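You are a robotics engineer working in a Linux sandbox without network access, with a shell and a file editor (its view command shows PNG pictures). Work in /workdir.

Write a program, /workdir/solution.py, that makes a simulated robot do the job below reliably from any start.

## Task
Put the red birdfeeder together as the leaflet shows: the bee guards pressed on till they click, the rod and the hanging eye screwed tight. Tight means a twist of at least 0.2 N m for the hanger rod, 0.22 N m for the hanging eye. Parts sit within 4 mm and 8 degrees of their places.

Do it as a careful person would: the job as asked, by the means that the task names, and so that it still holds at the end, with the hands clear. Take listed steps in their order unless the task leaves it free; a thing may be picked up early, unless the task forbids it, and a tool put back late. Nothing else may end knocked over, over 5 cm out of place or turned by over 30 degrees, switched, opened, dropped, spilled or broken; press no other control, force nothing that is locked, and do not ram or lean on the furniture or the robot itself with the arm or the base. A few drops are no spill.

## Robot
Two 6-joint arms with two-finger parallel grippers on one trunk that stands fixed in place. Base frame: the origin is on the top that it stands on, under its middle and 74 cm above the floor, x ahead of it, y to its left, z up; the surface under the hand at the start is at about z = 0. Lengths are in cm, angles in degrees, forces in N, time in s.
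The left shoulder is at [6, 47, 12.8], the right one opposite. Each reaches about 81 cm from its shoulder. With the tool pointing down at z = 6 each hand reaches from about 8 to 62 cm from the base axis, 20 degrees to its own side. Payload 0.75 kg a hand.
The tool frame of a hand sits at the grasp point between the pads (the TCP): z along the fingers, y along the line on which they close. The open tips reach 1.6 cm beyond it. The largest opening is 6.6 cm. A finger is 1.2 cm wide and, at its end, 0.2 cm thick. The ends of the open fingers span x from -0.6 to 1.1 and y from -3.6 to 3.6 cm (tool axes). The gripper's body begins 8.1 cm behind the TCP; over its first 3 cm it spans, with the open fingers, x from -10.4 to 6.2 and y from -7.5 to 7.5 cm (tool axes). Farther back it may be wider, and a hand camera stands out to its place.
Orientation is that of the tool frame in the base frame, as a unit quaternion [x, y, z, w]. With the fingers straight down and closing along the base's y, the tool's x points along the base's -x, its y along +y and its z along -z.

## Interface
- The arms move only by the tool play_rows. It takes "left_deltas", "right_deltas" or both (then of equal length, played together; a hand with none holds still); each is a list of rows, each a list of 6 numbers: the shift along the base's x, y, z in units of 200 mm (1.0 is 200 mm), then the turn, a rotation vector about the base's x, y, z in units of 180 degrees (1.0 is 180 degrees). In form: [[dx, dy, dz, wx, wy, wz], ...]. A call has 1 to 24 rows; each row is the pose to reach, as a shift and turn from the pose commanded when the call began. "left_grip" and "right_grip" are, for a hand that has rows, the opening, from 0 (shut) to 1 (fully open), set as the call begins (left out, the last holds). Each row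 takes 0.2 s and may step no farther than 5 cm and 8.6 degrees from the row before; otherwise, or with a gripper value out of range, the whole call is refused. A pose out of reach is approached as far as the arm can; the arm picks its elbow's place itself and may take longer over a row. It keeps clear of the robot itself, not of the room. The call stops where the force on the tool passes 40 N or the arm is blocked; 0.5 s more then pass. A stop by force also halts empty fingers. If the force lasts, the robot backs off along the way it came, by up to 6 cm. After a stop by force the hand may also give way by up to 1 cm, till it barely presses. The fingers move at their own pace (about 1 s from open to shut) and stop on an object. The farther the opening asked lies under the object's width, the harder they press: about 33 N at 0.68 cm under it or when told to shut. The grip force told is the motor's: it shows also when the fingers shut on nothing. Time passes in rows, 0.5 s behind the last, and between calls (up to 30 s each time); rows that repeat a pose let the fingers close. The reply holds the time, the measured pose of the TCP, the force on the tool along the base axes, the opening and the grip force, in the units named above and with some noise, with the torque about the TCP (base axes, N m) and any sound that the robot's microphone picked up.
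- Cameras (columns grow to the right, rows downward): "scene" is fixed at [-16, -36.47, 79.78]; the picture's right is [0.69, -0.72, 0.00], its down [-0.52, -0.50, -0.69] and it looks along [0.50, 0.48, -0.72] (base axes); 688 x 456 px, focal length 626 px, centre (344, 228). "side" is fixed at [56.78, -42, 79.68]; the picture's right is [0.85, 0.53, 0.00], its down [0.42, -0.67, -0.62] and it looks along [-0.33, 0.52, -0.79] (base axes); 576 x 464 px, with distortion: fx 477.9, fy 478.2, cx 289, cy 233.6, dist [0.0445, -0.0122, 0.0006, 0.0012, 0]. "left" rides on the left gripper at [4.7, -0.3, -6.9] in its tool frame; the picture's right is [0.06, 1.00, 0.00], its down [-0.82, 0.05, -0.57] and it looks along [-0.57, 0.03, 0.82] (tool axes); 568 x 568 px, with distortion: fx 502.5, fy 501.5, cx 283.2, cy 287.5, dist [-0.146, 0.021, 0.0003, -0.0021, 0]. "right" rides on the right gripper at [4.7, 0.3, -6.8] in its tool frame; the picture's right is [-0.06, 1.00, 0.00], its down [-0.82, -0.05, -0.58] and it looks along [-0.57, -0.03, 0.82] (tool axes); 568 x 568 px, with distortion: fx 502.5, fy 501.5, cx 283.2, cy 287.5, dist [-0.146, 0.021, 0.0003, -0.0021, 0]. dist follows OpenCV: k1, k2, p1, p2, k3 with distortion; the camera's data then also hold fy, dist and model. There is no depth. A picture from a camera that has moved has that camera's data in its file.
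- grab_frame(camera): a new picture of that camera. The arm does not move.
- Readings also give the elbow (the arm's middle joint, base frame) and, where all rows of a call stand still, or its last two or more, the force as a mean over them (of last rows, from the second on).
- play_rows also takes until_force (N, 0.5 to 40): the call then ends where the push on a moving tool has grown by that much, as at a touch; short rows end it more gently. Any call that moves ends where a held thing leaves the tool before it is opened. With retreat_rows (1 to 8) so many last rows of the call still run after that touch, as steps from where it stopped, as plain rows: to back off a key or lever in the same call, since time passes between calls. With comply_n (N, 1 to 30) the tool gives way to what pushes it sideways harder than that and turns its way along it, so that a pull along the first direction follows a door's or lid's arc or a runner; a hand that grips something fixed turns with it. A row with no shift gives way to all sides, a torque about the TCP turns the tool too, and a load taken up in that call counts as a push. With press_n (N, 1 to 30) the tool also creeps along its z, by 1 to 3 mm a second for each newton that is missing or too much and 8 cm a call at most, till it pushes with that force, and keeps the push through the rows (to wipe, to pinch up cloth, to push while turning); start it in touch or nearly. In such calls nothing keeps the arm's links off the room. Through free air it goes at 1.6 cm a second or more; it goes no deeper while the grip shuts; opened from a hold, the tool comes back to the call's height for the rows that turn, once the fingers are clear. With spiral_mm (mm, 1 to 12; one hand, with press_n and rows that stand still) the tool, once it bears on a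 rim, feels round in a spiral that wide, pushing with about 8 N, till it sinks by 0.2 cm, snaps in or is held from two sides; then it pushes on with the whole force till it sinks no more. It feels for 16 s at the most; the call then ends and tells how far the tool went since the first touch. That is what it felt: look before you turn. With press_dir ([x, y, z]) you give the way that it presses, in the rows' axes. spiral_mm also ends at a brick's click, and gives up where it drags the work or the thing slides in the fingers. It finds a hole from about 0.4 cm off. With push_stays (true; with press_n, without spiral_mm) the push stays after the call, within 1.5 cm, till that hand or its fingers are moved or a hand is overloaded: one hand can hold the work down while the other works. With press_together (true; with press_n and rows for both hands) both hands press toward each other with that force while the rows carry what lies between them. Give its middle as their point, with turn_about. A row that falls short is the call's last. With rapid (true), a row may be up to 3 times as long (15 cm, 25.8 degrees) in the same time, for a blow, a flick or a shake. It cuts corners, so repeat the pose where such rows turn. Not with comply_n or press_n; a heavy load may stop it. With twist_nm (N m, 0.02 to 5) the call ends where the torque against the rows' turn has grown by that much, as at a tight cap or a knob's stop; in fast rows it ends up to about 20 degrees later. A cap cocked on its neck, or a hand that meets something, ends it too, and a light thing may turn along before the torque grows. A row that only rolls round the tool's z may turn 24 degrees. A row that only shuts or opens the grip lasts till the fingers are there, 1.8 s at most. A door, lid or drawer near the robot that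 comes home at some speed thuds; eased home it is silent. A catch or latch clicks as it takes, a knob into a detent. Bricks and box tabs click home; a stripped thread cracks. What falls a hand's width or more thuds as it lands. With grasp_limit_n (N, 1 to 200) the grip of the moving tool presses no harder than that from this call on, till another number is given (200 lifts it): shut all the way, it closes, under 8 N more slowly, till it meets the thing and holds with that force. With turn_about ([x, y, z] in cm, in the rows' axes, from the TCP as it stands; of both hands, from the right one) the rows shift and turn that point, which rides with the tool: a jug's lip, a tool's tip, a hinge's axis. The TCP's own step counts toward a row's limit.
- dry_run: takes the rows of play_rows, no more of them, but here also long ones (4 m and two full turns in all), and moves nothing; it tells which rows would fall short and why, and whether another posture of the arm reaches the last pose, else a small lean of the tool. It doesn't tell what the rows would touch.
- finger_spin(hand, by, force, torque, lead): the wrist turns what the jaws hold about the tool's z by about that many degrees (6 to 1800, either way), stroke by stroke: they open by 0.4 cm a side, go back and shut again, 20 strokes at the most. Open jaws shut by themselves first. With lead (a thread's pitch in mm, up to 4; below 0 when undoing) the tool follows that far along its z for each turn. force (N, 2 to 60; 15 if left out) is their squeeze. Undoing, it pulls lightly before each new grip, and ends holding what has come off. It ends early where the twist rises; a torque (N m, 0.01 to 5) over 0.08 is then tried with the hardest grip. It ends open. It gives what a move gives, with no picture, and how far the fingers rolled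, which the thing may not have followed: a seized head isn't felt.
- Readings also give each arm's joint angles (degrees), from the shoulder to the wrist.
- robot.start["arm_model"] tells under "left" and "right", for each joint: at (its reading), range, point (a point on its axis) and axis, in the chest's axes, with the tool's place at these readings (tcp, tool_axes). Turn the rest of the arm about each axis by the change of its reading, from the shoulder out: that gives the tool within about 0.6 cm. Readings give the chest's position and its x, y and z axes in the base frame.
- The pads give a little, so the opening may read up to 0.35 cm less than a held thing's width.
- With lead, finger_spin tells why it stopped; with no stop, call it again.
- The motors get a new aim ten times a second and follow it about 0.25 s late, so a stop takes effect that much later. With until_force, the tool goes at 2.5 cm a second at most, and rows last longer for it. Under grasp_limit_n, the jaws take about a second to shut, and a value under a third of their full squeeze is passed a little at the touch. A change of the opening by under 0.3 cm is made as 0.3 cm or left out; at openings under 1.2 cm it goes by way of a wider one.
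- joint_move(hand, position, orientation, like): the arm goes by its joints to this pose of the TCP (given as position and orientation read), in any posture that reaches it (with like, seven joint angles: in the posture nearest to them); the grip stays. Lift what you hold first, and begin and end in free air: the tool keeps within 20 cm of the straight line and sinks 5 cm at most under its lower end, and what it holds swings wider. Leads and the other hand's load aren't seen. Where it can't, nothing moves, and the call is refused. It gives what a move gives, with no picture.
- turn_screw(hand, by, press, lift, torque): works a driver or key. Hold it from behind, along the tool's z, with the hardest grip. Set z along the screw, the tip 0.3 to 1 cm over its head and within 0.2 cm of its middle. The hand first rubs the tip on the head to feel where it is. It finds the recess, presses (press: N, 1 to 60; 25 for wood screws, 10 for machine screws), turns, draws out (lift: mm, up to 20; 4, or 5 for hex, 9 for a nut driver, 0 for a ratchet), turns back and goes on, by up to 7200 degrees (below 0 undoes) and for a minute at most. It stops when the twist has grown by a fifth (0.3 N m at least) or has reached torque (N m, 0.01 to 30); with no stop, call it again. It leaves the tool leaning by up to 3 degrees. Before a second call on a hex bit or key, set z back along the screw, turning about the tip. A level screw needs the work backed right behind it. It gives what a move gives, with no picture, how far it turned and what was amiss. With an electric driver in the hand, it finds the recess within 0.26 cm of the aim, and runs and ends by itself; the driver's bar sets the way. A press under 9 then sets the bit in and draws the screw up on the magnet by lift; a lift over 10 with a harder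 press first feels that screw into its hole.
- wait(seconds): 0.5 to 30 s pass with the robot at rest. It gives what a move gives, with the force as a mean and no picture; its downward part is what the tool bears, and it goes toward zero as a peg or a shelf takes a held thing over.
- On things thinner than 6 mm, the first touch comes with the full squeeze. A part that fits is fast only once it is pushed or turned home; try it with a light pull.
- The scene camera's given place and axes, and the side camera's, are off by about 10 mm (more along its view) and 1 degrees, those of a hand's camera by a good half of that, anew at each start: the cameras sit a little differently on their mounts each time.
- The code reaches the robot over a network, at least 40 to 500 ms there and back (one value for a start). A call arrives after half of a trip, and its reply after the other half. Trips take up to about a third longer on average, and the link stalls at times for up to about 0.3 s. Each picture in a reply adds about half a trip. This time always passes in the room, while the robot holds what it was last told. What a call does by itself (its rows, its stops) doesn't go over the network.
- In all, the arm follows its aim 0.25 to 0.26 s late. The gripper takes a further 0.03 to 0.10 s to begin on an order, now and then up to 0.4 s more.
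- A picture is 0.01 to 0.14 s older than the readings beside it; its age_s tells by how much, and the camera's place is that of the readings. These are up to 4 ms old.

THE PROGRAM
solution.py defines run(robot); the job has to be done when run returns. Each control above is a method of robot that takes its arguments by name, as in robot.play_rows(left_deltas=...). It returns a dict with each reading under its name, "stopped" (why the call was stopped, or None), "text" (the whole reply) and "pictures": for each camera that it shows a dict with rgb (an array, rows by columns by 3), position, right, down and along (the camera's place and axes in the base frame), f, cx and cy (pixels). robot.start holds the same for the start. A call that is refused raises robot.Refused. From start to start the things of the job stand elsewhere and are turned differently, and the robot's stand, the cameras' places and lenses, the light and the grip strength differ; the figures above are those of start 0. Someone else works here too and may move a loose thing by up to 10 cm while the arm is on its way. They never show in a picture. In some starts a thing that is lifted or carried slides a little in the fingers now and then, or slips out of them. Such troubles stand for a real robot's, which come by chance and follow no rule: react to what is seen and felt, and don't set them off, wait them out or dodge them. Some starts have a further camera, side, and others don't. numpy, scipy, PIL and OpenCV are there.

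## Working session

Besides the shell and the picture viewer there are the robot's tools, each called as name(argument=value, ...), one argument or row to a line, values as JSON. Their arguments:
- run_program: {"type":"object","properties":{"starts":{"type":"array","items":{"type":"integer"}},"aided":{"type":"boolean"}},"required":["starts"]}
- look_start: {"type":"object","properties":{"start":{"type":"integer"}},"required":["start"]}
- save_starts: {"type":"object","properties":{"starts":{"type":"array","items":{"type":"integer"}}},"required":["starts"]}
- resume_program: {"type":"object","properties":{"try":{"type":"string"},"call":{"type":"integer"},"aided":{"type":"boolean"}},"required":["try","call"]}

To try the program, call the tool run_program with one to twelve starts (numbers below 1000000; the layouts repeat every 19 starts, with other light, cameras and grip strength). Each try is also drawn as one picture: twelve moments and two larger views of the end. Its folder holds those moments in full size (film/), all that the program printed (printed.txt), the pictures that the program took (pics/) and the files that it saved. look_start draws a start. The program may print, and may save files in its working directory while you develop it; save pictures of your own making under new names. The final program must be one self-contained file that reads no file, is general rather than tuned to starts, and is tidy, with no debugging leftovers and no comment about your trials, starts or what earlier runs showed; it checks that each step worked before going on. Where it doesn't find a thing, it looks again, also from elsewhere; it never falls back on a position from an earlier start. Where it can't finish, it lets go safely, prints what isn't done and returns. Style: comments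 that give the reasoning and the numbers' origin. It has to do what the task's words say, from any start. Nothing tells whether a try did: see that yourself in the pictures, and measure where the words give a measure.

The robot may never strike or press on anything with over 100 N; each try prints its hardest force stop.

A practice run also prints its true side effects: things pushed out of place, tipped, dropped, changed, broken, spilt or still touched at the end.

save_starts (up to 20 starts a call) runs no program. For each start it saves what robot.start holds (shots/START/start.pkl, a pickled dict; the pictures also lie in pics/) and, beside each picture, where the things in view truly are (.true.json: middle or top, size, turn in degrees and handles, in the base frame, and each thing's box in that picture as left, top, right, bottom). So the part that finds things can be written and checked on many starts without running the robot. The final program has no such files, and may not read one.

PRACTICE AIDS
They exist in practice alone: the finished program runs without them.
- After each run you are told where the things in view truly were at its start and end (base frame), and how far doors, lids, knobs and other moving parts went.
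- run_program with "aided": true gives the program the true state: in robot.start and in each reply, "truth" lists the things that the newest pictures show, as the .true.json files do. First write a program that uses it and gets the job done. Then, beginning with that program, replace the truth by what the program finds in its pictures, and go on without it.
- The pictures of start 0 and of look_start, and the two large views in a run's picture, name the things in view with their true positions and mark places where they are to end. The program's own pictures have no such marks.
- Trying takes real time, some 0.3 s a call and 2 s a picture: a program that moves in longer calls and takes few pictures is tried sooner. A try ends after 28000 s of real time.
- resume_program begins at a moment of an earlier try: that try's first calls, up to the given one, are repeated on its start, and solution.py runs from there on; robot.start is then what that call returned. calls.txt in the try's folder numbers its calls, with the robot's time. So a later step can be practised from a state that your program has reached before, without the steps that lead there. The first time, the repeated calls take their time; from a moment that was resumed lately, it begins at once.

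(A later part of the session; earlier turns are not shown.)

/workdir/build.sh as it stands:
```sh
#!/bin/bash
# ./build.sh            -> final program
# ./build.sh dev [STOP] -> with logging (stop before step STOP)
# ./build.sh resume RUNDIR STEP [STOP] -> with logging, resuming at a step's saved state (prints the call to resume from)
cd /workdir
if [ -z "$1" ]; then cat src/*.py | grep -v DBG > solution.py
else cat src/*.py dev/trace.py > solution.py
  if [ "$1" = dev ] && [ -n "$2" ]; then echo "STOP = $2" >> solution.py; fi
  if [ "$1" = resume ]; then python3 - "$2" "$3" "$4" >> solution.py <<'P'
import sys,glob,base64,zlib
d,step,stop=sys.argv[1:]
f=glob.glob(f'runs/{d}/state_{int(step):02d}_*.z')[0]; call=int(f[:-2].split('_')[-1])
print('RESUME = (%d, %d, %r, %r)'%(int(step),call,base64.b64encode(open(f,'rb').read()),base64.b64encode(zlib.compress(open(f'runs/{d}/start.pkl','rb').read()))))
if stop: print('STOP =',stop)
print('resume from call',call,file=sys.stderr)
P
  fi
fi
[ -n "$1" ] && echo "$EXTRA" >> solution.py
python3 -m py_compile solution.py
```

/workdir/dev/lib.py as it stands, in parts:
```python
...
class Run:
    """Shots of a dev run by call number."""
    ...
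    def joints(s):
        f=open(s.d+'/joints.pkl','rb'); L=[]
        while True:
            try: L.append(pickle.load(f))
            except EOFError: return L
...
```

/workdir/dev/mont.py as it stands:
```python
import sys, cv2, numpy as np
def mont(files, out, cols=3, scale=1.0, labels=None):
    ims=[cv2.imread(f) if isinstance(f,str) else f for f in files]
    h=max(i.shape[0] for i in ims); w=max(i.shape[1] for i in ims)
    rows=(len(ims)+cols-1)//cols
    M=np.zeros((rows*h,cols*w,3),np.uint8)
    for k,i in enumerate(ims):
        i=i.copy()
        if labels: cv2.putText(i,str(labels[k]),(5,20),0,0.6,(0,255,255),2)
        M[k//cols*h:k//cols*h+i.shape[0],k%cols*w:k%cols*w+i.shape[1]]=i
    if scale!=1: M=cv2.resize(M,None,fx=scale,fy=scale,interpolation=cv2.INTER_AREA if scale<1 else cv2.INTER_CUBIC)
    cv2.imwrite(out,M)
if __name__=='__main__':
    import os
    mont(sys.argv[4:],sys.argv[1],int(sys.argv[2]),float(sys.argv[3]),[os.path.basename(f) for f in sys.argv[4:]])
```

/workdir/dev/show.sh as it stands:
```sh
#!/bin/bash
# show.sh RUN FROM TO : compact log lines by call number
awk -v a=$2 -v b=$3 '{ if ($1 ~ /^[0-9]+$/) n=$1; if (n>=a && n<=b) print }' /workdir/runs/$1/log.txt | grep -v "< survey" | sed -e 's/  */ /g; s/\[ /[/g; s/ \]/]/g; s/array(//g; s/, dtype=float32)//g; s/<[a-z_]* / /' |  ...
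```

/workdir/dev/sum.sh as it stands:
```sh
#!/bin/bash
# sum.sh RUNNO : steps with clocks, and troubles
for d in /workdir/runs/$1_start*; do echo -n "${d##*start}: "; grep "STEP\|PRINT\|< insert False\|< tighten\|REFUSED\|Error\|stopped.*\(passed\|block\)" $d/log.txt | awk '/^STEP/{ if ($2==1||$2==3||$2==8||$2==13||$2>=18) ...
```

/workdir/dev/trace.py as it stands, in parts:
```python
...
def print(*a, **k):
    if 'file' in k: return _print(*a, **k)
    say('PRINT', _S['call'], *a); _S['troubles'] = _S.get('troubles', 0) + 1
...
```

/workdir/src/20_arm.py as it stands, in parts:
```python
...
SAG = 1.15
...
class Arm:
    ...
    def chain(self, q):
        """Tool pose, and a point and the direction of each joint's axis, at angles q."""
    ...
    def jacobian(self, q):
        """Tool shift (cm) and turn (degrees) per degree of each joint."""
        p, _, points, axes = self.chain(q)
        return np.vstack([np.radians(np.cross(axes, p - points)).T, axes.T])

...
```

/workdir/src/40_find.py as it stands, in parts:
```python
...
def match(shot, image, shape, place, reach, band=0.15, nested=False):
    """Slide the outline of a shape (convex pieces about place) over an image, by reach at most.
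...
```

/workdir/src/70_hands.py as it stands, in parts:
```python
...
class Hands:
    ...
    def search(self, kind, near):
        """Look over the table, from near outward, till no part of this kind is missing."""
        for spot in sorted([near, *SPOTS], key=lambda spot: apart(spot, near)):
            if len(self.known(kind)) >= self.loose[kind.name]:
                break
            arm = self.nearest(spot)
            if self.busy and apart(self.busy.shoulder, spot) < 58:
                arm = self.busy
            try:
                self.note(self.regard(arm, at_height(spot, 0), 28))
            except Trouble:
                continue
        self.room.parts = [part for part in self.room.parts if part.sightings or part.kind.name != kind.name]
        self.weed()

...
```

```bash
cd /workdir && for r in 020 023; do for d in runs/${r}_*; do echo -n "${d#runs/}: "; grep PRINT $d/log.txt | sed 's/PRINT //; s/Trouble: //' | cut -c1-60 | head -8 | tr '\n' '|'; echo; done; done
```

```text
020_start31: 499 the eye didn't come along.|532 the eye has moved in the fingers.|630 The feeder is put together.|
020_start32: 83 the flower isn't where it was.|415 the rod has moved in the fingers.|712 The feeder is put together.|
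020_start33: 610 The feeder is put together.|
020_start34: 622 The feeder is put together.|
020_start35: 141 the peg isn't where it was.|278 the bee guard has moved in the fingers.|660 The feeder is put together.|
020_start36: 214 the bee guard has moved in the fingers.|239 the bee guard has moved in the fingers.|253 the bee guard isn't where it was.|699 The feeder is put together.|
020_start37: 180 the bee guard isn't where it was.|646 The feeder is put together.|
020_start38: 185 the flower isn't on its peg.|258 no flower is to be seen.|331 no flower is to be seen.|404 no flower is to be seen.|477 no flower is to be seen.|550 no flower is to be seen.|623 no flower is to be seen.|696 no flower is to be seen.|
020_start39: 256 the bee guard isn't where it was.|679 The feeder is put together.|
020_start40: 373 the rod has moved in the fingers.|617 The feeder is put together.|
023_start41: 315 the fingers don't get down to the bee guard.|327 the bee guard isn't where it was.|354 the fingers don't get down to the bee guard.|366 the bee guard isn't where it was.|393 the fingers don't get down to the bee guard.|405 the bee guard isn't where it was.|432 the fingers don't get down to the bee guard.|444 the bee guard isn't where it was.|
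023_start42: 74 the flower isn't where it was.|653 The feeder is put together.|
023_start43: 179 the flower has moved in the fingers.|517 the eye didn't come along.|634 The feeder is put together.|
023_start44: 642 The feeder is put together.|
023_start45: 169 the flower has moved in the fingers.|204 the flower isn't where it was.|290 the fingers didn't close on the bee guard as they should|300 the bee guard isn't where it was.|693 The feeder is put together.|
023_start46: 197 the bee guard isn't where it was.|254 the fingers don't get down to the bee guard.|704 The feeder is put together.|
023_start47: 620 The feeder is put together.|
023_start48: 166 the flower isn't where it was.|631 The feeder is put together.|
023_start49: 605 The feeder is put together.|
023_start50: 597 The feeder is put together.|
023_start51: 641 The feeder is put together.|
023_start52: 516 the right arm was stopped on its way.|525 the eye isn't where it was.|660 The feeder is put together.|
```

```bash
cd /workdir && EXTRA="LIMIT=1700; TROUBLES=14" ./build.sh dev && rm -rf src_025 && cp -r src src_025 && tail -3 solution.py | cut -c1-100
```

```text
    except Exception: say(_tb.format_exc()); raise
    say('END', _S['call'], _S['clock'])
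LIMIT=1700; TROUBLES=14
```

run_program(
  starts=[54,55,56,57,58,59,60,61,62,63,64,65],
  aided=true,
)

```text
start 54: the program ran to its end; ended at 886 s after 682 calls; force stops 0; side effects: none; picture: runs/025_start54/film.png
truly, at the start (base frame, cm): nectar dish middle [36.4, 1.0, 3.4], turned -75.0 degrees; feeder cover middle [16.4, 30.8, 1.5], turned 18.0 degrees; feeder flower middle [17.9, -2.4, 0.7], turned 42.0 degrees; feeder flower middle [12.2, -10.6, 0.7], turned -39.0 degrees; feeder flower middle [37.6, -18.4, 0.7], turned 178.0 degrees; feeder flower middle [18.2, -18.6, 0.7], turned -9.0 degrees; feeder flower middle [15.7, -32.2, 0.7], turned -75.0 degrees; ant moat middle [31.9, 27.9, 1.3], turned -172.0 degrees; bee guard middle [21.4, -24.8, 0.9], turned -172.0 degrees; bee guard middle [9.1, -20.6, 0.9], turned 124.0 degrees; bee guard middle [47.4, -24.3, 0.9], turned -123.0 degrees; bee guard middle [44.8, -17.6, 0.9], turned 12.0 degrees; bee guard middle [34.0, -30.3, 0.9], turned 7.0 degrees; hanger rod middle [47.0, 17.2, 5.5], turned 51.0 degrees; hanging eye middle [31.9, -17.0, 1.2], turned -167.0 degrees; red round cover middle [34.0, 47.5, 1.9], turned -90.0 degrees
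truly, at the end (base frame, cm): nectar dish middle [30.9, 4.6, 3.4], turned -93.0 degrees; feeder cover middle [31.0, 4.6, 4.1], turned 23.0 degrees; feeder flower middle [32.1, 9.4, 4.5], turned 27.0 degrees; feeder flower middle [26.7, 7.1, 4.4], turned -30.0 degrees; feeder flower middle [27.2, 1.3, 4.4], turned -174.0 degrees; feeder flower middle [32.9, 0.0, 4.5], turned -44.0 degrees; feeder flower middle [35.9, 5.0, 4.5], turned 72.0 degrees; ant moat middle [30.9, 4.6, 14.0], turned 139.0 degrees; bee guard middle [32.1, 9.5, 5.5], turned 29.0 degrees; bee guard middle [36.0, 5.0, 5.5], turned 72.0 degrees; bee guard middle [27.2, 1.3, 5.5], turned -128.0 degrees; bee guard middle [32.9, 0.0, 5.5], turned 18.0 degrees; bee guard middle [26.7, 7.2, 5.5], turned 14.0 degrees; hanger rod middle [30.9, 4.6, 11.0], turned 1.0 degrees; hanging eye middle [30.9, 4.6, 17.9], turned 110.0 degrees; juicing bowl middle [39.5, -41.3, 3.1], turned -90.0 degrees

start 55: the program ran to its end; ended at 862 s after 662 calls; force stops 0; side effects: none; picture: runs/025_start55/film.png
truly, at the start (base frame, cm): nectar dish middle [28.8, 17.2, 3.4], turned -88.0 degrees; feeder cover middle [30.7, 43.5, 1.5], turned 13.0 degrees; feeder flower middle [18.7, -4.8, 0.7], turned -30.0 degrees; feeder flower middle [29.8, -20.2, 0.7], turned 110.0 degrees; feeder flower middle [32.4, -3.7, 0.7], turned -28.0 degrees; feeder flower middle [22.9, -11.9, 0.7], turned 117.0 degrees; feeder flower middle [41.9, -17.4, 0.7], turned 7.0 degrees; ant moat middle [45.2, 46.8, 1.3], turned -103.0 degrees; bee guard middle [12.4, -14.6, 0.9], turned -41.0 degrees; bee guard middle [34.3, 2.0, 0.9], turned 88.0 degrees; bee guard middle [50.0, 20.6, 0.9], turned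 106.0 degrees; bee guard middle [48.4, -5.9, 0.9], turned -16.0 degrees; bee guard middle [40.3, -9.6, 0.9], turned -149.0 degrees; hanger rod middle [44.3, 38.2, 5.5], turned 122.0 degrees; hanging eye middle [44.8, 0.5, 1.2], turned 150.0 degrees; foam sieve middle [24.0, -28.0, 1.4], turned -90.0 degrees
truly, at the end (base frame, cm): nectar dish middle [27.0, 19.4, 3.4], turned 135.0 degrees; feeder cover middle [27.1, 19.4, 4.1], turned -153.0 degrees; feeder flower middle [30.6, 22.8, 4.4], turned -153.0 degrees; feeder flower middle [24.8, 23.8, 4.5], turned 32.0 degrees; feeder flower middle [26.3, 14.5, 4.5], turned -150.0 degrees; feeder flower middle [22.2, 18.6, 4.5], turned 10.0 degrees; feeder flower middle [31.5, 17.1, 4.5], turned -100.0 degrees; ant moat middle [27.1, 19.3, 14.0], turned -167.0 degrees; bee guard middle [30.6, 22.9, 5.5], turned -151.0 degrees; bee guard middle [26.3, 14.4, 5.5], turned -35.0 degrees; bee guard middle [31.5, 17.1, 5.5], turned -122.0 degrees; bee guard middle [22.1, 18.6, 5.5], turned 134.0 degrees; hanger rod middle [27.0, 19.4, 11.0], turned -73.0 degrees; hanging eye middle [27.0, 19.4, 17.9], turned -79.0 degrees; juicer base middle [34.0, -58.0, 7.6], turned -90.0 degrees; juice beaker middle [24.0, -37.5, 3.5], turned -90.0 degrees

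start 56: the program ran to its end; ended at 833 s after 611 calls; force stops 0; side effects: none; picture: runs/025_start56/film.png
truly, at the start (base frame, cm): nectar dish middle [21.1, 15.8, 3.4], turned 10.0 degrees; feeder cover middle [29.7, 39.1, 1.5], turned -116.0 degrees; feeder flower middle [44.5, -18.4, 0.7], turned 174.0 degrees; feeder flower middle [32.5, -2.7, 0.7], turned -29.0 degrees; feeder flower middle [8.2, -8.7, 0.7], turned -104.0 degrees; feeder flower middle [12.0, 0.5, 0.7], turned 108.0 degrees; feeder flower middle [34.9, -9.3, 0.7], turned -27.0 degrees; ant moat middle [57.9, 45.3, 1.3], turned -63.0 degrees; bee guard middle [45.3, -12.7, 0.9], turned 82.0 degrees; bee guard middle [51.6, -10.1, 0.9], turned -97.0 degrees; bee guard middle [21.9, -15.2, 0.9], turned 6.0 degrees; bee guard middle [23.8, -2.7, 0.9], turned -51.0 degrees; bee guard middle [38.5, 10.9, 0.9], turned 115.0 degrees; hanger rod middle [45.8, 22.7, 5.5], turned 57.0 degrees; hanging eye middle [44.7, 0.5, 1.2], turned -85.0 degrees; foam sieve middle [24.0, -28.0, 1.4], turned -90.0 degrees
truly, at the end (base frame, cm): nectar dish middle [20.1, 16.4, 3.4], turned -15.0 degrees; feeder cover middle [20.1, 16.4, 4.1], turned -168.0 degrees; feeder flower middle [18.1, 11.9, 4.5], turned -161.0 degrees; feeder flower middle [15.2, 16.9, 4.5], turned -68.0 degrees; feeder flower middle [19.1, 21.3, 4.5], turned -65.0 degrees; feeder flower middle [24.4, 18.9, 4.5], turned 133.0 degrees; feeder flower middle [23.8, 13.1, 4.5], turned -49.0 degrees; ant moat middle [20.1, 16.3, 14.0], turned -138.0 degrees; bee guard middle [15.2, 17.0, 5.5], turned -147.0 degrees; bee guard middle [18.1, 11.9, 5.5], turned -72.0 degrees; bee guard middle [19.1,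 21.3, 5.5], turned 12.0 degrees; bee guard middle [23.9, 13.1, 5.5], turned -59.0 degrees; bee guard middle [24.5, 18.9, 5.5], turned 76.0 degrees; hanger rod middle [20.1, 16.4, 11.0], turned -9.0 degrees; hanging eye middle [20.1, 16.4, 17.9], turned 90.0 degrees; juicer base middle [34.0, -58.0, 7.6], turned -90.0 degrees

start 57: the program ran to its end; ended at 862 s after 621 calls; force stops 0; side effects: none; picture: runs/025_start57/film.png
truly, at the start (base frame, cm): nectar dish middle [28.1, 19.8, 3.4], turned -5.0 degrees; feeder cover middle [35.0, 43.7, 1.5], turned 90.0 degrees; feeder flower middle [19.9, 4.1, 0.7], turned -107.0 degrees; feeder flower middle [53.5, -11.8, 0.7], turned -121.0 degrees; feeder flower middle [40.1, -12.5, 0.7], turned -47.0 degrees; feeder flower middle [46.6, -3.1, 0.7], turned -19.0 degrees; feeder flower middle [38.8, -5.3, 0.7], turned -101.0 degrees; ant moat middle [51.4, 45.4, 1.3], turned 118.0 degrees; bee guard middle [31.4, 5.7, 0.9], turned -106.0 degrees; bee guard middle [18.1, -3.0, 0.9], turned -1.0 degrees; bee guard middle [26.8, -13.6, 0.9], turned -170.0 degrees; bee guard middle [42.7, -19.5, 0.9], turned 169.0 degrees; bee guard middle [32.5, -10.8, 0.9], turned -152.0 degrees; hanger rod middle [46.8, 28.6, 5.5], turned 54.0 degrees; hanging eye middle [39.7, 3.8, 1.2], turned 116.0 degrees; foam sieve middle [24.0, -28.0, 1.4], turned -90.0 degrees
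truly, at the end (base frame, cm): nectar dish middle [26.8, 20.8, 3.4], turned -129.0 degrees; feeder cover middle [26.9, 20.8, 4.1], turned -63.0 degrees; feeder flower middle [27.7, 15.9, 4.5], turned 157.0 degrees; feeder flower middle [31.8, 20.1, 4.5], turned -172.0 degrees; feeder flower middle [23.4, 24.3, 4.5], turned -155.0 degrees; feeder flower middle [22.4, 18.6, 4.5], turned -124.0 degrees; feeder flower middle [29.1, 25.3, 4.5], turned 138.0 degrees; ant moat middle [26.8, 20.9, 14.0], turned 46.0 degrees; bee guard middle [31.8, 20.1, 5.5], turned 145.0 degrees; bee guard middle [22.4, 18.5, 5.5], turned -102.0 degrees; bee guard middle [29.1, 25.3, 5.5], turned 74.0 degrees; bee guard middle [23.3, 24.4, 5.5], turned 104.0 degrees; bee guard middle [27.7, 15.9, 5.5], turned 93.0 degrees; hanger rod middle [26.8, 20.8, 11.0], turned -94.0 degrees; hanging eye middle [26.8, 20.8, 17.9], turned 111.0 degrees; juicer base middle [34.0, -58.0, 7.6], turned -90.0 degrees

start 58: the program ran to its end; ended at 909 s after 711 calls; force stops 0; side effects: none; picture: runs/025_start58/film.png
truly, at the start (base frame, cm): nectar dish middle [41.0, -7.7, 3.4], turned -95.0 degrees; feeder cover middle [22.7, 21.8, 1.5], turned 22.0 degrees; feeder flower middle [30.1, -27.3, 0.7], turned 89.0 degrees; feeder flower middle [42.0, -37.3, 0.7], turned -94.0 degrees; feeder flower middle [29.1, -35.6, 0.7], turned 16.0 degrees; feeder flower middle [26.4, -4.3, 0.7], turned -27.0 degrees; feeder flower middle [20.6, 0.4, 0.7], turned 0.0 degrees; ant moat middle [46.6, 21.0, 1.3], turned -180.0 degrees; bee guard middle [21.7, -35.8, 0.9], turned -17.0 degrees; bee guard middle [5.8, -8.5, 0.9], turned -159.0 degrees; bee guard middle [21.7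, -28.2, 0.9], turned -124.0 degrees; bee guard middle [46.0, -31.8, 0.9], turned -87.0 degrees; bee guard middle [39.5, -29.4, 0.9], turned 79.0 degrees; hanger rod middle [34.4, 7.5, 5.5], turned 72.0 degrees; hanging eye middle [51.2, -27.9, 1.2], turned -84.0 degrees; juicing bowl middle [39.5, -51.4, 3.1], turned -90.0 degrees
truly, at the end (base frame, cm): nectar dish middle [37.3, -11.5, 3.4], turned -128.0 degrees; feeder cover middle [37.3, -11.5, 4.1], turned -57.0 degrees; feeder flower middle [39.1, -6.8, 4.5], turned 38.0 degrees; feeder flower middle [33.5, -8.3, 4.5], turned -81.0 degrees; feeder flower middle [42.3, -11.8, 4.5], turned -20.0 degrees; feeder flower middle [33.2, -14.2, 4.5], turned 7.0 degrees; feeder flower middle [38.6, -16.2, 4.5], turned -61.0 degrees; ant moat middle [37.3, -11.6, 14.0], turned 56.0 degrees; bee guard middle [42.3, -11.7, 5.5], turned -48.0 degrees; bee guard middle [33.1, -14.2, 5.5], turned -149.0 degrees; bee guard middle [33.4, -8.3, 5.5], turned -116.0 degrees; bee guard middle [39.1, -6.8, 5.5], turned -95.0 degrees; bee guard middle [38.6, -16.3, 5.5], turned 57.0 degrees; hanger rod middle [37.3, -11.5, 11.0], turned -20.0 degrees; hanging eye middle [37.3, -11.5, 17.9], turned 179.0 degrees; purple arched cover middle [34.1, 46.4, 1.9], turned -140.0 degrees

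start 59: the program ran to its end; ended at 928 s after 602 calls; force stops 0; side effects: none; picture: runs/025_start59/film.png
truly, at the start (base frame, cm): nectar dish middle [33.9, 16.2, 3.4], turned -91.0 degrees; feeder cover middle [26.8, 39.5, 1.5], turned 95.0 degrees; feeder flower middle [12.1, 11.0, 0.7], turned -159.0 degrees; feeder flower middle [25.2, -10.2, 0.7], turned -69.0 degrees; feeder flower middle [21.0, 1.3, 0.7], turned -84.0 degrees; feeder flower middle [16.6, -10.1, 0.7], turned 29.0 degrees; feeder flower middle [52.3, -2.3, 0.7], turned -8.0 degrees; ant moat middle [39.5, 50.4, 1.3], turned 84.0 degrees; bee guard middle [29.2, -22.4, 0.9], turned -17.0 degrees; bee guard middle [15.7, 5.5, 0.9], turned 27.0 degrees; bee guard middle [20.2, 14.9, 0.9], turned -82.0 degrees; bee guard middle [31.9, -4.8, 0.9], turned 33.0 degrees; bee guard middle [50.9, 4.2, 0.9], turned -161.0 degrees; hanger rod middle [50.5, 30.4, 5.5], turned 114.0 degrees; hanging eye middle [49.3, 21.4, 1.2], turned -89.0 degrees; foam sieve middle [24.0, -28.0, 1.4], turned -90.0 degrees
truly, at the end (base frame, cm): nectar dish middle [31.4, 17.1, 3.4], turned -127.0 degrees; feeder cover middle [31.4, 17.1, 4.1], turned 30.0 degrees; feeder flower middle [36.2, 18.2, 4.5], turned -166.0 degrees; feeder flower middle [28.1, 13.4, 4.5], turned -91.0 degrees; feeder flower middle [31.8, 22.0, 4.4], turned -89.0 degrees; feeder flower middle [33.9, 12.8, 4.5], turned 24.0 degrees; feeder flower middle [26.9, 19.1, 4.4], turned -28.0 degrees; ant moat middle [31.4, 17.0, 14.0], turned 2.0 degrees; bee guard middle [28.0, 13.4, 5.5], turned -14.0 degrees; bee guard middle [36.3, 18.2, 5.5], turned 20.0 degrees; bee guard middle [26.8, 19.1, 5.5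], turned -170.0 degrees; bee guard middle [31.9, 22.1, 5.5], turned 10.0 degrees; bee guard middle [33.9, 12.8, 5.5], turned 163.0 degrees; hanger rod middle [31.4, 17.1, 11.0], turned 95.0 degrees; hanging eye middle [31.4, 17.1, 17.9], turned -97.0 degrees; juicer base middle [34.0, -58.0, 7.6], turned -90.0 degrees

start 60: the program ran to its end; ended at 842 s after 667 calls; force stops 1, the hardest at 40 N; side effects: none; picture: runs/025_start60/film.png
truly, at the start (base frame, cm): nectar dish middle [34.0, -3.0, 3.4], turned -90.0 degrees; feeder cover middle [35.4, 23.7, 1.5], turned 17.0 degrees; feeder flower middle [21.4, -32.7, 0.7], turned -59.0 degrees; feeder flower middle [50.9, -36.1, 0.7], turned -110.0 degrees; feeder flower middle [40.0, -29.9, 0.7], turned -28.0 degrees; feeder flower middle [49.8, 4.4, 0.7], turned -94.0 degrees; feeder flower middle [9.3, -11.2, 0.7], turned 71.0 degrees; ant moat middle [58.3, 25.7, 1.3], turned 166.0 degrees; bee guard middle [26.8, -41.4, 0.9], turned -83.0 degrees; bee guard middle [46.0, -30.0, 0.9], turned 94.0 degrees; bee guard middle [17.1, -18.4, 0.9], turned 111.0 degrees; bee guard middle [7.3, -31.3, 0.9], turned 144.0 degrees; bee guard middle [40.2, -21.1, 0.9], turned -54.0 degrees; hanger rod middle [48.6, 15.0, 5.5], turned 119.0 degrees; hanging eye middle [19.1, -7.8, 1.2], turned -59.0 degrees; blue square cover middle [42.5, 46.5, 1.9], turned -65.0 degrees
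truly, at the end (base frame, cm): nectar dish middle [27.4, 3.3, 3.4], turned -148.0 degrees; feeder cover middle [27.4, 3.4, 4.1], turned -58.0 degrees; feeder flower middle [32.4, 3.0, 4.5], turned -22.0 degrees; feeder flower middle [28.6, -1.4, 4.5], turned -124.0 degrees; feeder flower middle [23.2, 0.8, 4.5], turned -77.0 degrees; feeder flower middle [29.3, 8.0, 4.4], turned 162.0 degrees; feeder flower middle [23.6, 6.6, 4.4], turned -17.0 degrees; ant moat middle [27.5, 3.4, 14.0], turned 71.0 degrees; bee guard middle [28.6, -1.5, 5.5], turned -20.0 degrees; bee guard middle [29.4, 8.0, 5.5], turned 66.0 degrees; bee guard middle [23.6, 6.6, 5.5], turned 39.0 degrees; bee guard middle [32.4, 3.0, 5.5], turned -25.0 degrees; bee guard middle [23.2, 0.8, 5.5], turned -93.0 degrees; hanger rod middle [27.4, 3.3, 11.0], turned 18.0 degrees; hanging eye middle [27.4, 3.4, 17.9], turned -94.0 degrees; purple arched cover middle [34.0, 46.4, 1.9], turned -140.0 degrees

start 61: the program ran to its end; ended at 846 s after 674 calls; force stops 0; side effects: none; picture: runs/025_start61/film.png
truly, at the start (base frame, cm): nectar dish middle [31.3, 5.5, 3.4], turned -94.0 degrees; feeder cover middle [25.7, 30.6, 1.5], turned 74.0 degrees; feeder flower middle [25.5, -27.9, 0.7], turned -174.0 degrees; feeder flower middle [14.5, -17.7, 0.7], turned 34.0 degrees; feeder flower middle [13.6, -1.8, 0.7], turned 125.0 degrees; feeder flower middle [57.6, -23.4, 0.7], turned -17.0 degrees; feeder flower middle [48.7, -8.6, 0.7], turned -140.0 degrees; ant moat middle [48.3, 35.3, 1.3], turned 144.0 degrees; bee guard middle [33.7, -10.9, 0.9], turned -16.0 degrees; bee guard middle [16.3, -31.8, 0.9], turned 63.0 degrees; bee guard middle [30.7, -16.6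, 0.9], turned -124.0 degrees; bee guard middle [33.6, -26.6, 0.9], turned 66.0 degrees; bee guard middle [46.4, -3.4, 0.9], turned -6.0 degrees; hanger rod middle [47.2, 20.8, 5.5], turned 106.0 degrees; hanging eye middle [47.1, 4.1, 1.2], turned -100.0 degrees; juicing bowl middle [39.5, -41.4, 3.1], turned -90.0 degrees
truly, at the end (base frame, cm): nectar dish middle [29.8, 5.3, 3.4], turned -114.0 degrees; feeder cover middle [29.8, 5.4, 4.1], turned 42.0 degrees; feeder flower middle [27.2, 1.0, 4.4], turned 171.0 degrees; feeder flower middle [34.4, 7.3, 4.5], turned 31.0 degrees; feeder flower middle [29.3, 10.3, 4.4], turned 119.0 degrees; feeder flower middle [33.2, 1.7, 4.5], turned -4.0 degrees; feeder flower middle [24.9, 6.3, 4.4], turned -128.0 degrees; ant moat middle [29.9, 5.3, 14.0], turned 52.0 degrees; bee guard middle [29.3, 10.3, 5.5], turned -35.0 degrees; bee guard middle [34.4, 7.4, 5.5], turned -72.0 degrees; bee guard middle [24.9, 6.4, 5.5], turned -131.0 degrees; bee guard middle [27.3, 1.0, 5.5], turned 66.0 degrees; bee guard middle [33.2, 1.6, 5.5], turned -6.0 degrees; hanger rod middle [29.8, 5.3, 11.0], turned 42.0 degrees; hanging eye middle [29.8, 5.3, 17.9], turned -89.0 degrees; juicing bowl middle [39.5, -41.4, 3.1], turned -90.0 degrees

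start 62: the program ran to its end; ended at 786 s after 600 calls; force stops 1, the hardest at 40 N; side effects: none; picture: runs/025_start62/film.png
truly, at the start (base frame, cm): nectar dish middle [33.2, 13.1, 3.4], turned -90.0 degrees; feeder cover middle [11.1, 26.6, 1.5], turned -36.0 degrees; feeder flower middle [31.7, -5.8, 0.7], turned 170.0 degrees; feeder flower middle [14.5, -6.9, 0.7], turned -154.0 degrees; feeder flower middle [46.8, -2.2, 0.7], turned 36.0 degrees; feeder flower middle [17.5, 4.4, 0.7], turned -70.0 degrees; feeder flower middle [23.6, -19.1, 0.7], turned 94.0 degrees; ant moat middle [43.0, 52.0, 1.3], turned 32.0 degrees; bee guard middle [21.3, -7.1, 0.9], turned 169.0 degrees; bee guard middle [35.3, -17.1, 0.9], turned -92.0 degrees; bee guard middle [11.5, 12.3, 0.9], turned -89.0 degrees; bee guard middle [39.3, -3.4, 0.9], turned -175.0 degrees; bee guard middle [40.9, -7.0, 0.9], turned -58.0 degrees; hanger rod middle [46.8, 34.8, 5.5], turned 84.0 degrees; hanging eye middle [42.1, -16.9, 1.2], turned 50.0 degrees; foam sieve middle [24.0, -28.0, 1.4], turned -90.0 degrees
truly, at the end (base frame, cm): nectar dish middle [30.5, 14.2, 3.4], turned -174.0 degrees; feeder cover middle [30.4, 14.2, 4.1], turned -86.0 degrees; feeder flower middle [28.6, 18.8, 4.4], turned 85.0 degrees; feeder flower middle [29.2, 9.4, 4.5], turned 151.0 degrees; feeder flower middle [34.7, 11.6, 4.5], turned -54.0 degrees; feeder flower middle [34.2, 17.4, 4.5], turned -128.0 degrees; feeder flower middle [25.5, 13.9, 4.5], turned 42.0 degrees; ant moat middle [30.5, 14.2, 14.0], turned -68.0 degrees; bee guard middle [29.2, 9.4, 5.5], turned 113.0 degrees; bee guard middle [25.4, 13.9, 5.5], turned -162.0 degrees; bee guard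 middle [34.3, 17.4, 5.5], turned -151.0 degrees; bee guard middle [28.6, 18.9, 5.5], turned 102.0 degrees; bee guard middle [34.6, 11.5, 5.5], turned -99.0 degrees; hanger rod middle [30.5, 14.2, 11.0], turned -44.0 degrees; hanging eye middle [30.5, 14.2, 17.9], turned 98.0 degrees; juicer base middle [34.0, -58.0, 7.6], turned -90.0 degrees

start 63: the program ran to its end; ended at 531 s after 389 calls; force stops 0; side effects: hf flower2 is still touched; picture: runs/025_start63/film.png
truly, at the start (base frame, cm): nectar dish middle [38.1, -0.2, 3.4], turned 177.0 degrees; feeder cover middle [16.9, 23.0, 1.5], turned -18.0 degrees; feeder flower middle [48.3, -25.3, 0.7], turned 59.0 degrees; feeder flower middle [23.1, -14.6, 0.7], turned -19.0 degrees; feeder flower middle [36.1, -14.9, 0.7], turned 97.0 degrees; feeder flower middle [22.9, -35.3, 0.7], turned 111.0 degrees; feeder flower middle [30.8, -20.8, 0.7], turned -147.0 degrees; ant moat middle [40.1, 22.4, 1.3], turned 128.0 degrees; bee guard middle [22.1, 4.8, 0.9], turned 58.0 degrees; bee guard middle [47.8, -14.6, 0.9], turned 46.0 degrees; bee guard middle [40.8, -28.9, 0.9], turned 60.0 degrees; bee guard middle [6.2, -11.5, 0.9], turned -98.0 degrees; bee guard middle [37.7, -22.4, 0.9], turned -100.0 degrees; hanger rod middle [47.7, 13.7, 5.5], turned 119.0 degrees; hanging eye middle [56.8, -21.7, 1.2], turned 110.0 degrees; juicing bowl middle [39.5, -46.3, 3.1], turned -90.0 degrees
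truly, at the end (base frame, cm): nectar dish middle [34.1, 7.0, 3.4], turned -123.0 degrees; feeder cover middle [34.0, 6.9, 4.1], turned -17.0 degrees; feeder flower middle [32.6, 2.1, 4.5], turned 95.0 degrees; feeder flower middle [38.0, 9.9, 4.5], turned 26.0 degrees; feeder flower middle [35.0, -45.2, 23.3], turned 60.0 degrees; feeder flower middle [32.4, 11.6, 4.5], turned 176.0 degrees; feeder flower middle [29.1, 6.8, 4.5], turned -130.0 degrees; ant moat middle [40.1, 22.4, 1.3], turned 128.0 degrees; bee guard middle [32.4, 11.7, 5.6], turned -18.0 degrees; bee guard middle [35.8, -45.3, 24.0], turned -39.0 degrees; bee guard middle [32.6, 2.2, 5.6], turned 88.0 degrees; bee guard middle [38.0, 10.0, 5.6], turned -5.0 degrees; bee guard middle [29.1, 6.9, 5.6], turned -109.0 degrees; hanger rod middle [47.7, 13.7, 5.5], turned 119.0 degrees; hanging eye middle [56.8, -21.7, 1.2], turned 110.0 degrees; red round cover middle [34.0, 42.5, 1.9], turned -90.0 degrees

start 64: the program ran to its end; ended at 783 s after 593 calls; force stops 0; side effects: none; picture: runs/025_start64/film.png
truly, at the start (base frame, cm): nectar dish middle [29.7, 6.8, 3.4], turned -99.0 degrees; feeder cover middle [15.0, 29.4, 1.5], turned -18.0 degrees; feeder flower middle [11.9, -10.9, 0.7], turned -52.0 degrees; feeder flower middle [41.8, -13.5, 0.7], turned 0.0 degrees; feeder flower middle [21.2, -16.6, 0.7], turned -34.0 degrees; feeder flower middle [49.4, -19.5, 0.7], turned 101.0 degrees; feeder flower middle [34.5, -20.7, 0.7], turned -32.0 degrees; ant moat middle [57.3, 25.4, 1.3], turned 153.0 degrees; bee guard middle [18.0, -22.4, 0.9], turned 146.0 degrees; bee guard middle [45.5, 9.9, 0.9], turned -27.0 degrees; bee guard middle [36.7,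 -26.2, 0.9], turned -41.0 degrees; bee guard middle [40.7, -21.2, 0.9], turned -145.0 degrees; bee guard middle [15.5, -17.8, 0.9], turned -140.0 degrees; hanger rod middle [48.9, 17.8, 5.5], turned 98.0 degrees; hanging eye middle [31.1, -13.7, 1.2], turned 41.0 degrees; foam sieve middle [24.0, -38.0, 1.4], turned -90.0 degrees
truly, at the end (base frame, cm): nectar dish middle [29.3, 7.7, 3.4], turned -146.0 degrees; feeder cover middle [29.3, 7.8, 4.1], turned -49.0 degrees; feeder flower middle [34.3, 8.2, 4.5], turned -71.0 degrees; feeder flower middle [31.2, 3.2, 4.5], turned -26.0 degrees; feeder flower middle [30.4, 12.6, 4.4], turned 66.0 degrees; feeder flower middle [25.5, 4.5, 4.5], turned 24.0 degrees; feeder flower middle [25.0, 10.3, 4.4], turned -135.0 degrees; ant moat middle [29.3, 7.8, 14.0], turned 98.0 degrees; bee guard middle [31.3, 3.2, 5.5], turned 98.0 degrees; bee guard middle [34.3, 8.2, 5.5], turned -30.0 degrees; bee guard middle [25.5, 4.5, 5.5], turned -73.0 degrees; bee guard middle [25.0, 10.3, 5.5], turned 153.0 degrees; bee guard middle [30.4, 12.6, 5.5], turned 173.0 degrees; hanger rod middle [29.3, 7.7, 11.0], turned -9.0 degrees; hanging eye middle [29.3, 7.8, 17.9], turned -86.0 degrees; red round cover middle [34.0, 47.5, 1.9], turned -90.0 degrees

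start 65: the program ran to its end; ended at 1086 s after 695 calls; force stops 0; side effects: none; picture: runs/025_start65/film.png
truly, at the start (base frame, cm): nectar dish middle [30.3, 17.9, 3.4], turned -84.0 degrees; feeder cover middle [32.6, 38.9, 1.5], turned -98.0 degrees; feeder flower middle [17.3, -17.6, 0.7], turned -122.0 degrees; feeder flower middle [23.4, -12.2, 0.7], turned 87.0 degrees; feeder flower middle [30.1, 2.5, 0.7], turned -115.0 degrees; feeder flower middle [40.2, -18.9, 0.7], turned -44.0 degrees; feeder flower middle [5.8, 13.8, 0.7], turned -103.0 degrees; ant moat middle [46.6, 41.4, 1.3], turned -151.0 degrees; bee guard middle [39.6, -8.0, 0.9], turned -162.0 degrees; bee guard middle [34.9, -11.9, 0.9], turned -14.0 degrees; bee guard middle [52.7, -13.3, 0.9], turned -19.0 degrees; bee guard middle [6.8, -2.5, 0.9], turned 15.0 degrees; bee guard middle [47.9, 3.4, 0.9], turned -45.0 degrees; hanger rod middle [45.7, 28.9, 5.5], turned 84.0 degrees; hanging eye middle [46.0, 10.1, 1.2], turned -143.0 degrees; foam sieve middle [24.0, -28.0, 1.4], turned -90.0 degrees
truly, at the end (base frame, cm): nectar dish middle [28.5, 19.3, 3.4], turned -171.0 degrees; feeder cover middle [28.5, 19.2, 4.1], turned 146.0 degrees; feeder flower middle [23.8, 17.4, 4.5], turned 170.0 degrees; feeder flower middle [28.7, 14.3, 4.5], turned 11.0 degrees; feeder flower middle [33.2, 17.9, 4.5], turned 168.0 degrees; feeder flower middle [31.2, 23.3, 4.5], turned -91.0 degrees; feeder flower middle [25.3, 23.1, 4.4], turned -147.0 degrees; ant moat middle [28.4, 19.3, 14.0], turned 111.0 degrees; bee guard middle [25.4, 23.1, 5.5], turned 162.0 degrees; bee guard middle [33.3, 17.9, 5.5], turned -101.0 degrees; bee guard middle [31.2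, 23.4, 5.5], turned -89.0 degrees; bee guard middle [23.8, 17.5, 5.5], turned -62.0 degrees; bee guard middle [28.7, 14.2, 5.5], turned -128.0 degrees; hanger rod middle [28.5, 19.3, 11.0], turned -22.0 degrees; hanging eye middle [28.5, 19.3, 17.9], turned -111.0 degrees; juicer base middle [34.0, -58.0, 7.6], turned -90.0 degrees
```

```bash
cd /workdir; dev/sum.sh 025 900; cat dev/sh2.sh
```

```text
54: [1@47][3@87][8@196] miss miss[13@333][18@400] tT[19@508][20@533] {537 the eye isn't where it was.} tT {681 The feeder is put together.}[21@681]

55: [1@37][3@65] {68 the flower isn't where it was.}[8@220][13@368][18@425] tF tT[19@542][20@564] tT {661 The feeder is put together.}[21@661]

56: [1@37][3@64][8@175] miss[13@318][18@372] tT[19@466][20@488] tT {610 The feeder is put together.}[21@610]

57: [1@37][3@61][8@223][13@344][18@401] tF tT[19@495][20@519] tT {620 The feeder is put together.}[21@620]

58: [1@37][3@98][8@215][13@327][18@401] tT[19@522][20@567] {595 the eye has moved in the fingers.} tT {710 The feeder is put together.}[21@710]

59: [1@37][3@62] {65 the flower isn't where it was.}[8@205][13@329][18@384] tT[19@463][20@482] tT {601 The feeder is put together.}[21@601]

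60: [1@45][3@86][8@203][13@315] {  373 457 l push<press_guard [25.3   2.42  7.85] tl [-0.1  0.1] y-60 F [ 0.3 -2.3  1.7] Tz0.00 w0.01   heard: snap stops so far: 1, the hardest at 40 N stopped in row 5 (left hand): the force on the tool passed its limit at 40 N (the readings are from after the stop); the commanded pose is now the measured one}[18@392] tT[19@497][20@523] miss tT {666 The feeder is put together.}[21@666]

61: [1@45][3@71] {123 the flower isn't where it was.}[8@207] miss[13@333][18@401] tT[19@502][20@530] tT {673 The feeder is put together.}[21@673]

62: [1@47][3@77][8@194][13@309] {  361 451 l push<press_guard [26.87 12.61  7.85] tl [-0.7 -0. ] y-59 F [-0.4 -0.2  0.2] Tz0.02 w0.00   heard: snap stops so far: 1, the hardest at 40 N stopped in row 3 (left hand): the force on the tool passed its limit at 40 N (the readings are from after the stop); the commanded pose is now the measured one}[18@376] tT[19@468][20@490] tT {599 The feeder is put together.}[21@599]

63: [1@37][3@79][8@224] {302 the bee guard isn't on its peg.} {350 no peg is ready for a bee guard.} {355 no peg is ready for a bee guard.} {360 no peg is ready for a bee guard.} {365 no peg is ready for a bee guard.} {370 no peg is ready for a bee guard.} {375 no peg is ready for a bee guard.} {380 no peg is ready for a bee guard.} {385 no peg is ready for a bee guard.} {385 Not done: bee guard 5, pressing bee guard 1, pressing bee guard 2, pressing bee guard 3, pressing bee guard 4, pressing bee guard 5, the rod, the moat, the eye}[13@385]

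64: [1@47][3@71][8@194][13@312][18@371] tT[19@467][20@489] tT {592 The feeder is put together.}[21@592]

65: [1@37][3@62] miss {206 the flower has moved in the fingers.}[8@240][13@403][18@454] tT[19@549][20@576] tT {694 The feeder is put together.}[21@694]

#!/bin/bash
/workdir/dev/show.sh $1 $2 $3 260 | sed 's/ tl / /; s/Tz[-0-9.]* //; s/{.*}//; s/ guess / /; s/ y[-0-9]* t\([0-9]*\) *$/ t\1/' | grep -v "${4:-XXXX}" | cut -c1-${5:-170}
```

```bash
cd /workdir && dev/sh2.sh 025_start63 275 312 " aim " 190; cat dev/t45.py
```

```text
 275 396 l travel [32.96 9.86 17.87] [-4.2 6.9] y-60 F [-2.6 3.4 -1.2] w6.61 
 MEAS 276 inspect stud [34.28 7.36 -0.] -> [-0.04 -0.02] body:0.76 probe:3.33 T[34.4 7. 0.] t0
 inspect ([1, 1, 1, 2, 2]), [('pegs', [0.7 , 0.68, 0.71, 0.55, 0.65], [0. , 0. , 0. , 0.97, 1.], [0.43, 0.38, 0.22, -0.2 , -0.05])])
STEP 10 fit_on_peg call 276 clock 395.6
> pick 276 right bee guard[47.83 -14.06 -0.] lean16
 277 399 l travel [35.73 44.23 25.33] [-9.8 1.3] y-5 F [-0.7 -0.6 -1.4] w6.61 
 278 402 r travel [46.78 -15.05 7.74] [11.3 11.2] y45 F [-3.5 -3.3 -0.6] w6.58 
 MEAS 280 pick bee guard [47.83 -14.06 -0.] -> [-0.01 0.03] body:0.95 hole:0.67,0.98 probe:2.86 T[47.8 -14.6 0.] t0
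 281 404 r approach [47.93 -14.09 3.75] [11.7 11.7] y45 F [-3.7 -3.1 0.] w3.57 
 282 406 r nod [48.09 -13.92 3.28] [12. 11.7] y45 F [-0.1 -1. 0.3] w3.57 
 284 408 r nod [47.75 -13.96 2.53] [10.9 11.3] y45 F [-0.8 -0.4 0.3] w3.57 
 285 409 r grip [47.62 -14.04 2.35] [10.6 11.] y45 F [-2.9 -2.4 1.5] w1.40 
 MEAS 286 pick bee guard held [47.82 -14.03 -0.] -> [-0.06 0.13] body:0.81 probe:2.85 T[47.7 -14.5 0.] t0
 287 410 r lift [47.44 -14.18 3.63] [10.2 10.5] y45 F [-0.6 -0.6 -1.7] w1.40 foot [47.6 -14.07 1.28] T[47.5 -14.6 1.3] t1
> sight 287 right [38.53 4.77 -0.] lean16
 288 413 r travel [38.78 5.06 10.77] [7.9 13.6] y60 F [-3. -4.3 -0.9] w1.40 foot [38.95 5.25 8.42] T[38.9 4.7 8.4] t1
 MEAS 289 sight bee guard held [38.88 5.27 8.4] -> [-0.02 -0.] body:0.75 probe:2.86 T[38.9 4.7 8.4] t1
 MEAS 289 sight peg [38.53 4.77 -0.] -> [-0.04 0.13] hole:0.61,0.96 probe:762.21 T[34.4 7. 0.] t0
> insert 289 right [38.5 4.9 5.55] lean16
 290 415 r approach [38.65 4.84 8.11] [8.4 14.1] y60 F [4.5 6.8 0.] w1.40 foot [38.84 5.06 5.76] T[38.8 4.5 5.7] t1
 291 416 r nod [38.64 4.85 8.29] [8.4 14.2] y60 F [2.7 3.7 -1.2] w1.40 foot [38.82 5.06 5.94] T[38.8 4.5 5.9] t1
 295 420 r nod [38.31 4.71 7.75] [7.3 13.7] y60 F [1.3 1.1 2.9] w1.40 foot [38.44 4.91 5.39] T[38.4 4.4 5.4] t0
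 296 421 r nod [38.31 4.61 7.13] [7.2 13.] y60 F [-2.9 -4.7 4.2] w1.40 foot [38.44 4.78 4.78] T[38.4 4.2 4.7] t0
 297 422 r nod [38.33 4.62 7.13] [7.1 13.] y60 F [-3.3 -5.4 7.8] w1.40 foot [38.45 4.79 4.78] T[38.4 4.3 4.7] t0
 insert True
 298 423 r nod [38.19 4.51 6.72] [6.6 12.3] y59 F [-2. -2.3 -1.3] w1.93 foot [38.3 4.64 4.37] T[38.4 4.2 4.8] t2
 299 424 r release [37.88 3.61 11.11] [6.9 12.8] y60 F [0.5 1. -1.8] w1.96 
> inspect 299 left
 300 433 r travel [35.8 -44.49 24.78] [-10.1 -0.9] y5 F [1.6 -0.3 -1.7] w1.99 
 301 436 l travel [33.33 10.14 18.33] [-4.3 6.9] y-60 F [-2.8 3.7 -1.7] w6.61 
 MEAS 302 inspect stud [34.25 7.35 -0.] -> [-0.19 -0.05] body:0.74 probe:3.33 T[34.2 7. 0.] t0
 inspect ([0, 1, 1, 2, 2]), [('pegs', [-0.01, 0.69, 0.7 , 0.44, 0.62], [0. , 0. , 0. , 0.9, 1.], [0.36, 0.35, 0.24, -0.25, -0.03])])
PRINT 302 Trouble: the bee guard isn't on its peg.
> recover 302
 303 438 l grip [33.34 10.13 18.33] [-4.3 6.9] y-60 F [-3. 3.6 -2.2] w6.61 
 304 439 l recover [33.35 10.09 19.85] [-4.3 6.9] y-60 F [-2. 4.1 -1.3] w6.61 
> inspect 305 left
 306 441 l travel [32.72 9.73 18.18] [-4.1 7.6] y-60 F [3.8 -4.2 1.3] w6.61 
 MEAS 307 inspect stud [34.06 7.29 0.] -> [0.02 -0.02] body:0.73 probe:3.33 T[34.2 7. 0.] t0
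 inspect ([0, 1, 1, 2, 2]), [('pegs', [-0.01, 0.69, 0.73, 0.55, 0.63], [0. , 0. , 0. , 0.96, 1.], [0.3 , 0.37, 0.14, 0.03, -0.07])])
> pick 307 left bee guard[6.17 -11.24 -0.] lean8
 308 445 l travel [6.53 -10.83 7.54] [-5.9 -5.6] y-135 F [-0.7 7. -0.3] w6.61 
 MEAS 310 pick bee guard [6.17 -11.24 -0.] -> [0.02 0.02] body:0.92 hole:0.79,0.99 probe:2.86 T[6.2 -11.5 0.] t0
 311 447 l approach [6.37 -11.54 3.55] [-5.4 -6.6] y-135 F [0.1 0.5 1.1] w3.60 
 312 449 l nod [6.32 -11.24 2.78] [-5.4 -5.6] y-135 F [-0.8 3.3 0.8] w3.60 
from lib import *
r=Run(sys.argv[1]); ims=[]
for c in map(int,sys.argv[2:]):
    ims.append(cv2.resize(bgr(r.shot(c).rgb),None,fx=0.7,fy=0.7,interpolation=cv2.INTER_AREA)); cv2.putText(ims[-1],str(c),(5,20),0,0.6,(255,255,0),2)
while len(ims)%4 and len(ims)>4: ims.append(ims[0]*0)
cv2.imwrite('/tmp/a.png',np.vstack([np.hstack(ims[k:k+4]) for k in range(0,len(ims),4)]))
```

```bash
cd /workdir/dev && cat > t57.py <<'E'
from lib import *
import re
rows=[]
for d in sorted(glob.glob('/workdir/runs/02[35]_start*'))+sorted(glob.glob('/workdir/runs/'+(sys.argv[1] if len(sys.argv)>1 else 'xx')+'_start*')):
    r=Run(os.path.basename(d)); J=r.joints()
    log={int(l.split()[0]):l for l in open(d+'/log.txt') if re.match(r'  \d+ \d+ [lr] ',l)}
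    for a,b in zip(J,J[1:]):
        if b['who']=='nod<release' and a['who']!='nod<release':
            A=r.A[b['side']]; l=log[b['call']]; w0=float(re.search(r' w([\d.]+)',log[a['call']]).group(1)); w1=float(re.search(r' w([\d.]+)',l).group(1))
            z=lambda q:A.chain(q)[0][2]
            # lean by the sag model
            ex=z(a['c1'])-z(a['q1']+SAG*A.jacobian(a['q1'])[2])
            rows.append((w0,a['F'][2],b['rp'][2]-a['rp'][2],ex,w1-w0,a['rp'][2],np.hypot(*(a['rp']-A.shoulder)[:2]),int(d[-2:]),b['call']))
R=np.array(rows); np.save('/tmp/rel.npy',R)
for nm,lo,hi in (('guard',1.2,1.6),('flower',3.0,3.5),('cover',2.7,3.0),('moat',4.5,5.2)):
    m=(R[:,0]>lo)&(R[:,0]<hi); print(nm,m.sum(),'F',np.percentile(R[m,1],[0,10,50,90,100]),'dz',np.percentile(R[m,2],[0,2,10,50,90,100]),'open',np.percentile(R[m,4],[0,2,50]))
for lo in range(-3,12,1):
    m=(R[:,1]>=lo)&(R[:,1]<lo+1)
    if m.sum(): print(lo,m.sum(),'dz',np.percentile(R[m,2],[0,10,50,90,100]),'model lean',np.percentile(R[m,3],[0,50,100]))
print(R[np.argsort(R[:,2])[:12]])
E
OMP_NUM_THREADS=1 python3 t57.py
```

```text
guard 136 F [-0.4   1.8   4.85  8.95 12.1 ] dz [-0.62 -0.54 -0.4  -0.08  0.06  0.85] open [0.53 2.17 2.2 ]
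flower 160 F [-0.1   1.89  4.8   9.5  21.  ] dz [-1.17 -0.55 -0.34 -0.1   0.04  0.45] open [2.16 2.17 2.2 ]
cover 26 F [ 2.    2.85  4.95  8.8  14.5 ] dz [-0.43 -0.42 -0.2  -0.08 -0.    0.05] open [2.16 2.17 2.2 ]
moat 23 F [-1.2   1.88  6.1   8.84 10.7 ] dz [-0.46 -0.43 -0.27 -0.09  0.01  0.13] open [1.73 1.73 1.81]
-2 1 dz [0.02 0.02 0.02 0.02 0.02] model lean [-0.52 -0.52 -0.52]
-1 3 dz [-0.08 -0.07 -0.01  0.68  0.85] model lean [-0.55 -0.46 -0.43]
0 7 dz [-0.07 -0.03  0.    0.    0.01] model lean [-0.89 -0.68 -0.54]
1 29 dz [-0.2  -0.15  0.    0.13  0.29] model lean [-1.04 -0.68 -0.28]
2 42 dz [-0.49 -0.19 -0.05  0.06  0.45] model lean [-1.61 -0.74 -0.38]
3 46 dz [-0.27 -0.19 -0.04  0.05  0.25] model lean [-1.4  -0.71 -0.45]
4 55 dz [-0.4  -0.23 -0.09  0.03  0.19] model lean [-1.59 -0.81 -0.52]
5 32 dz [-0.4  -0.28 -0.11 -0.03  0.22] model lean [-1.56 -0.81 -0.51]
6 36 dz [-0.62 -0.39 -0.12 -0.01  0.26] model lean [-1.82 -0.84 -0.26]
7 43 dz [-0.52 -0.44 -0.18  0.03  0.15] model lean [-1.85 -0.94 -0.53]
8 23 dz [-1.17 -0.43 -0.2  -0.03  0.07] model lean [-2.36 -0.93 -0.49]
9 20 dz [-0.6  -0.47 -0.2   0.01  0.06] model lean [-1.8  -0.91 -0.65]
10 7 dz [-0.6  -0.59 -0.45 -0.1   0.17] model lean [-1.75 -1.15 -0.59]
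11 4 dz [-0.51 -0.4  -0.12 -0.01  0.03] model lean [-1.51 -0.78 -0.62]
[[  3.1    8.5   -1.17  -2.36   2.2    4.38  67.02  56.   507.  ]
 [  1.4    6.1   -0.62  -1.82   2.18   7.28  61.76  56.   234.  ]
 [  1.36   9.2   -0.6   -1.8    2.2    6.7   60.32  60.   312.  ]
 [  3.12  10.3   -0.6   -1.75   2.2    4.18  51.59  43.   538.  ]
 [  1.37   9.7   -0.59  -1.64   2.2    6.97  61.7   48.   267.  ]
 [  2.37  10.5   -0.58  -1.57   2.21   2.16  51.81  58.   605.  ]
 [  3.19  10.4   -0.57  -1.15   2.2    4.11  45.8   50.   487.  ]
 [  3.2    8.1   -0.56  -1.3    2.18   5.56  52.57  46.   618.  ]
 [  1.38   7.1   -0.52  -1.69   2.2    7.53  60.12  56.   205.  ]
 [  3.18   7.9   -0.51  -1.18   2.2    3.57  51.36  55.   580.  ]
 [  1.36  11.2   -0.51  -1.51   2.2    7.14  45.9   52.   214.  ]
 [  1.36   6.1   -0.51  -1.47   2.21   7.29  58.31  63.   272.  ]]
```

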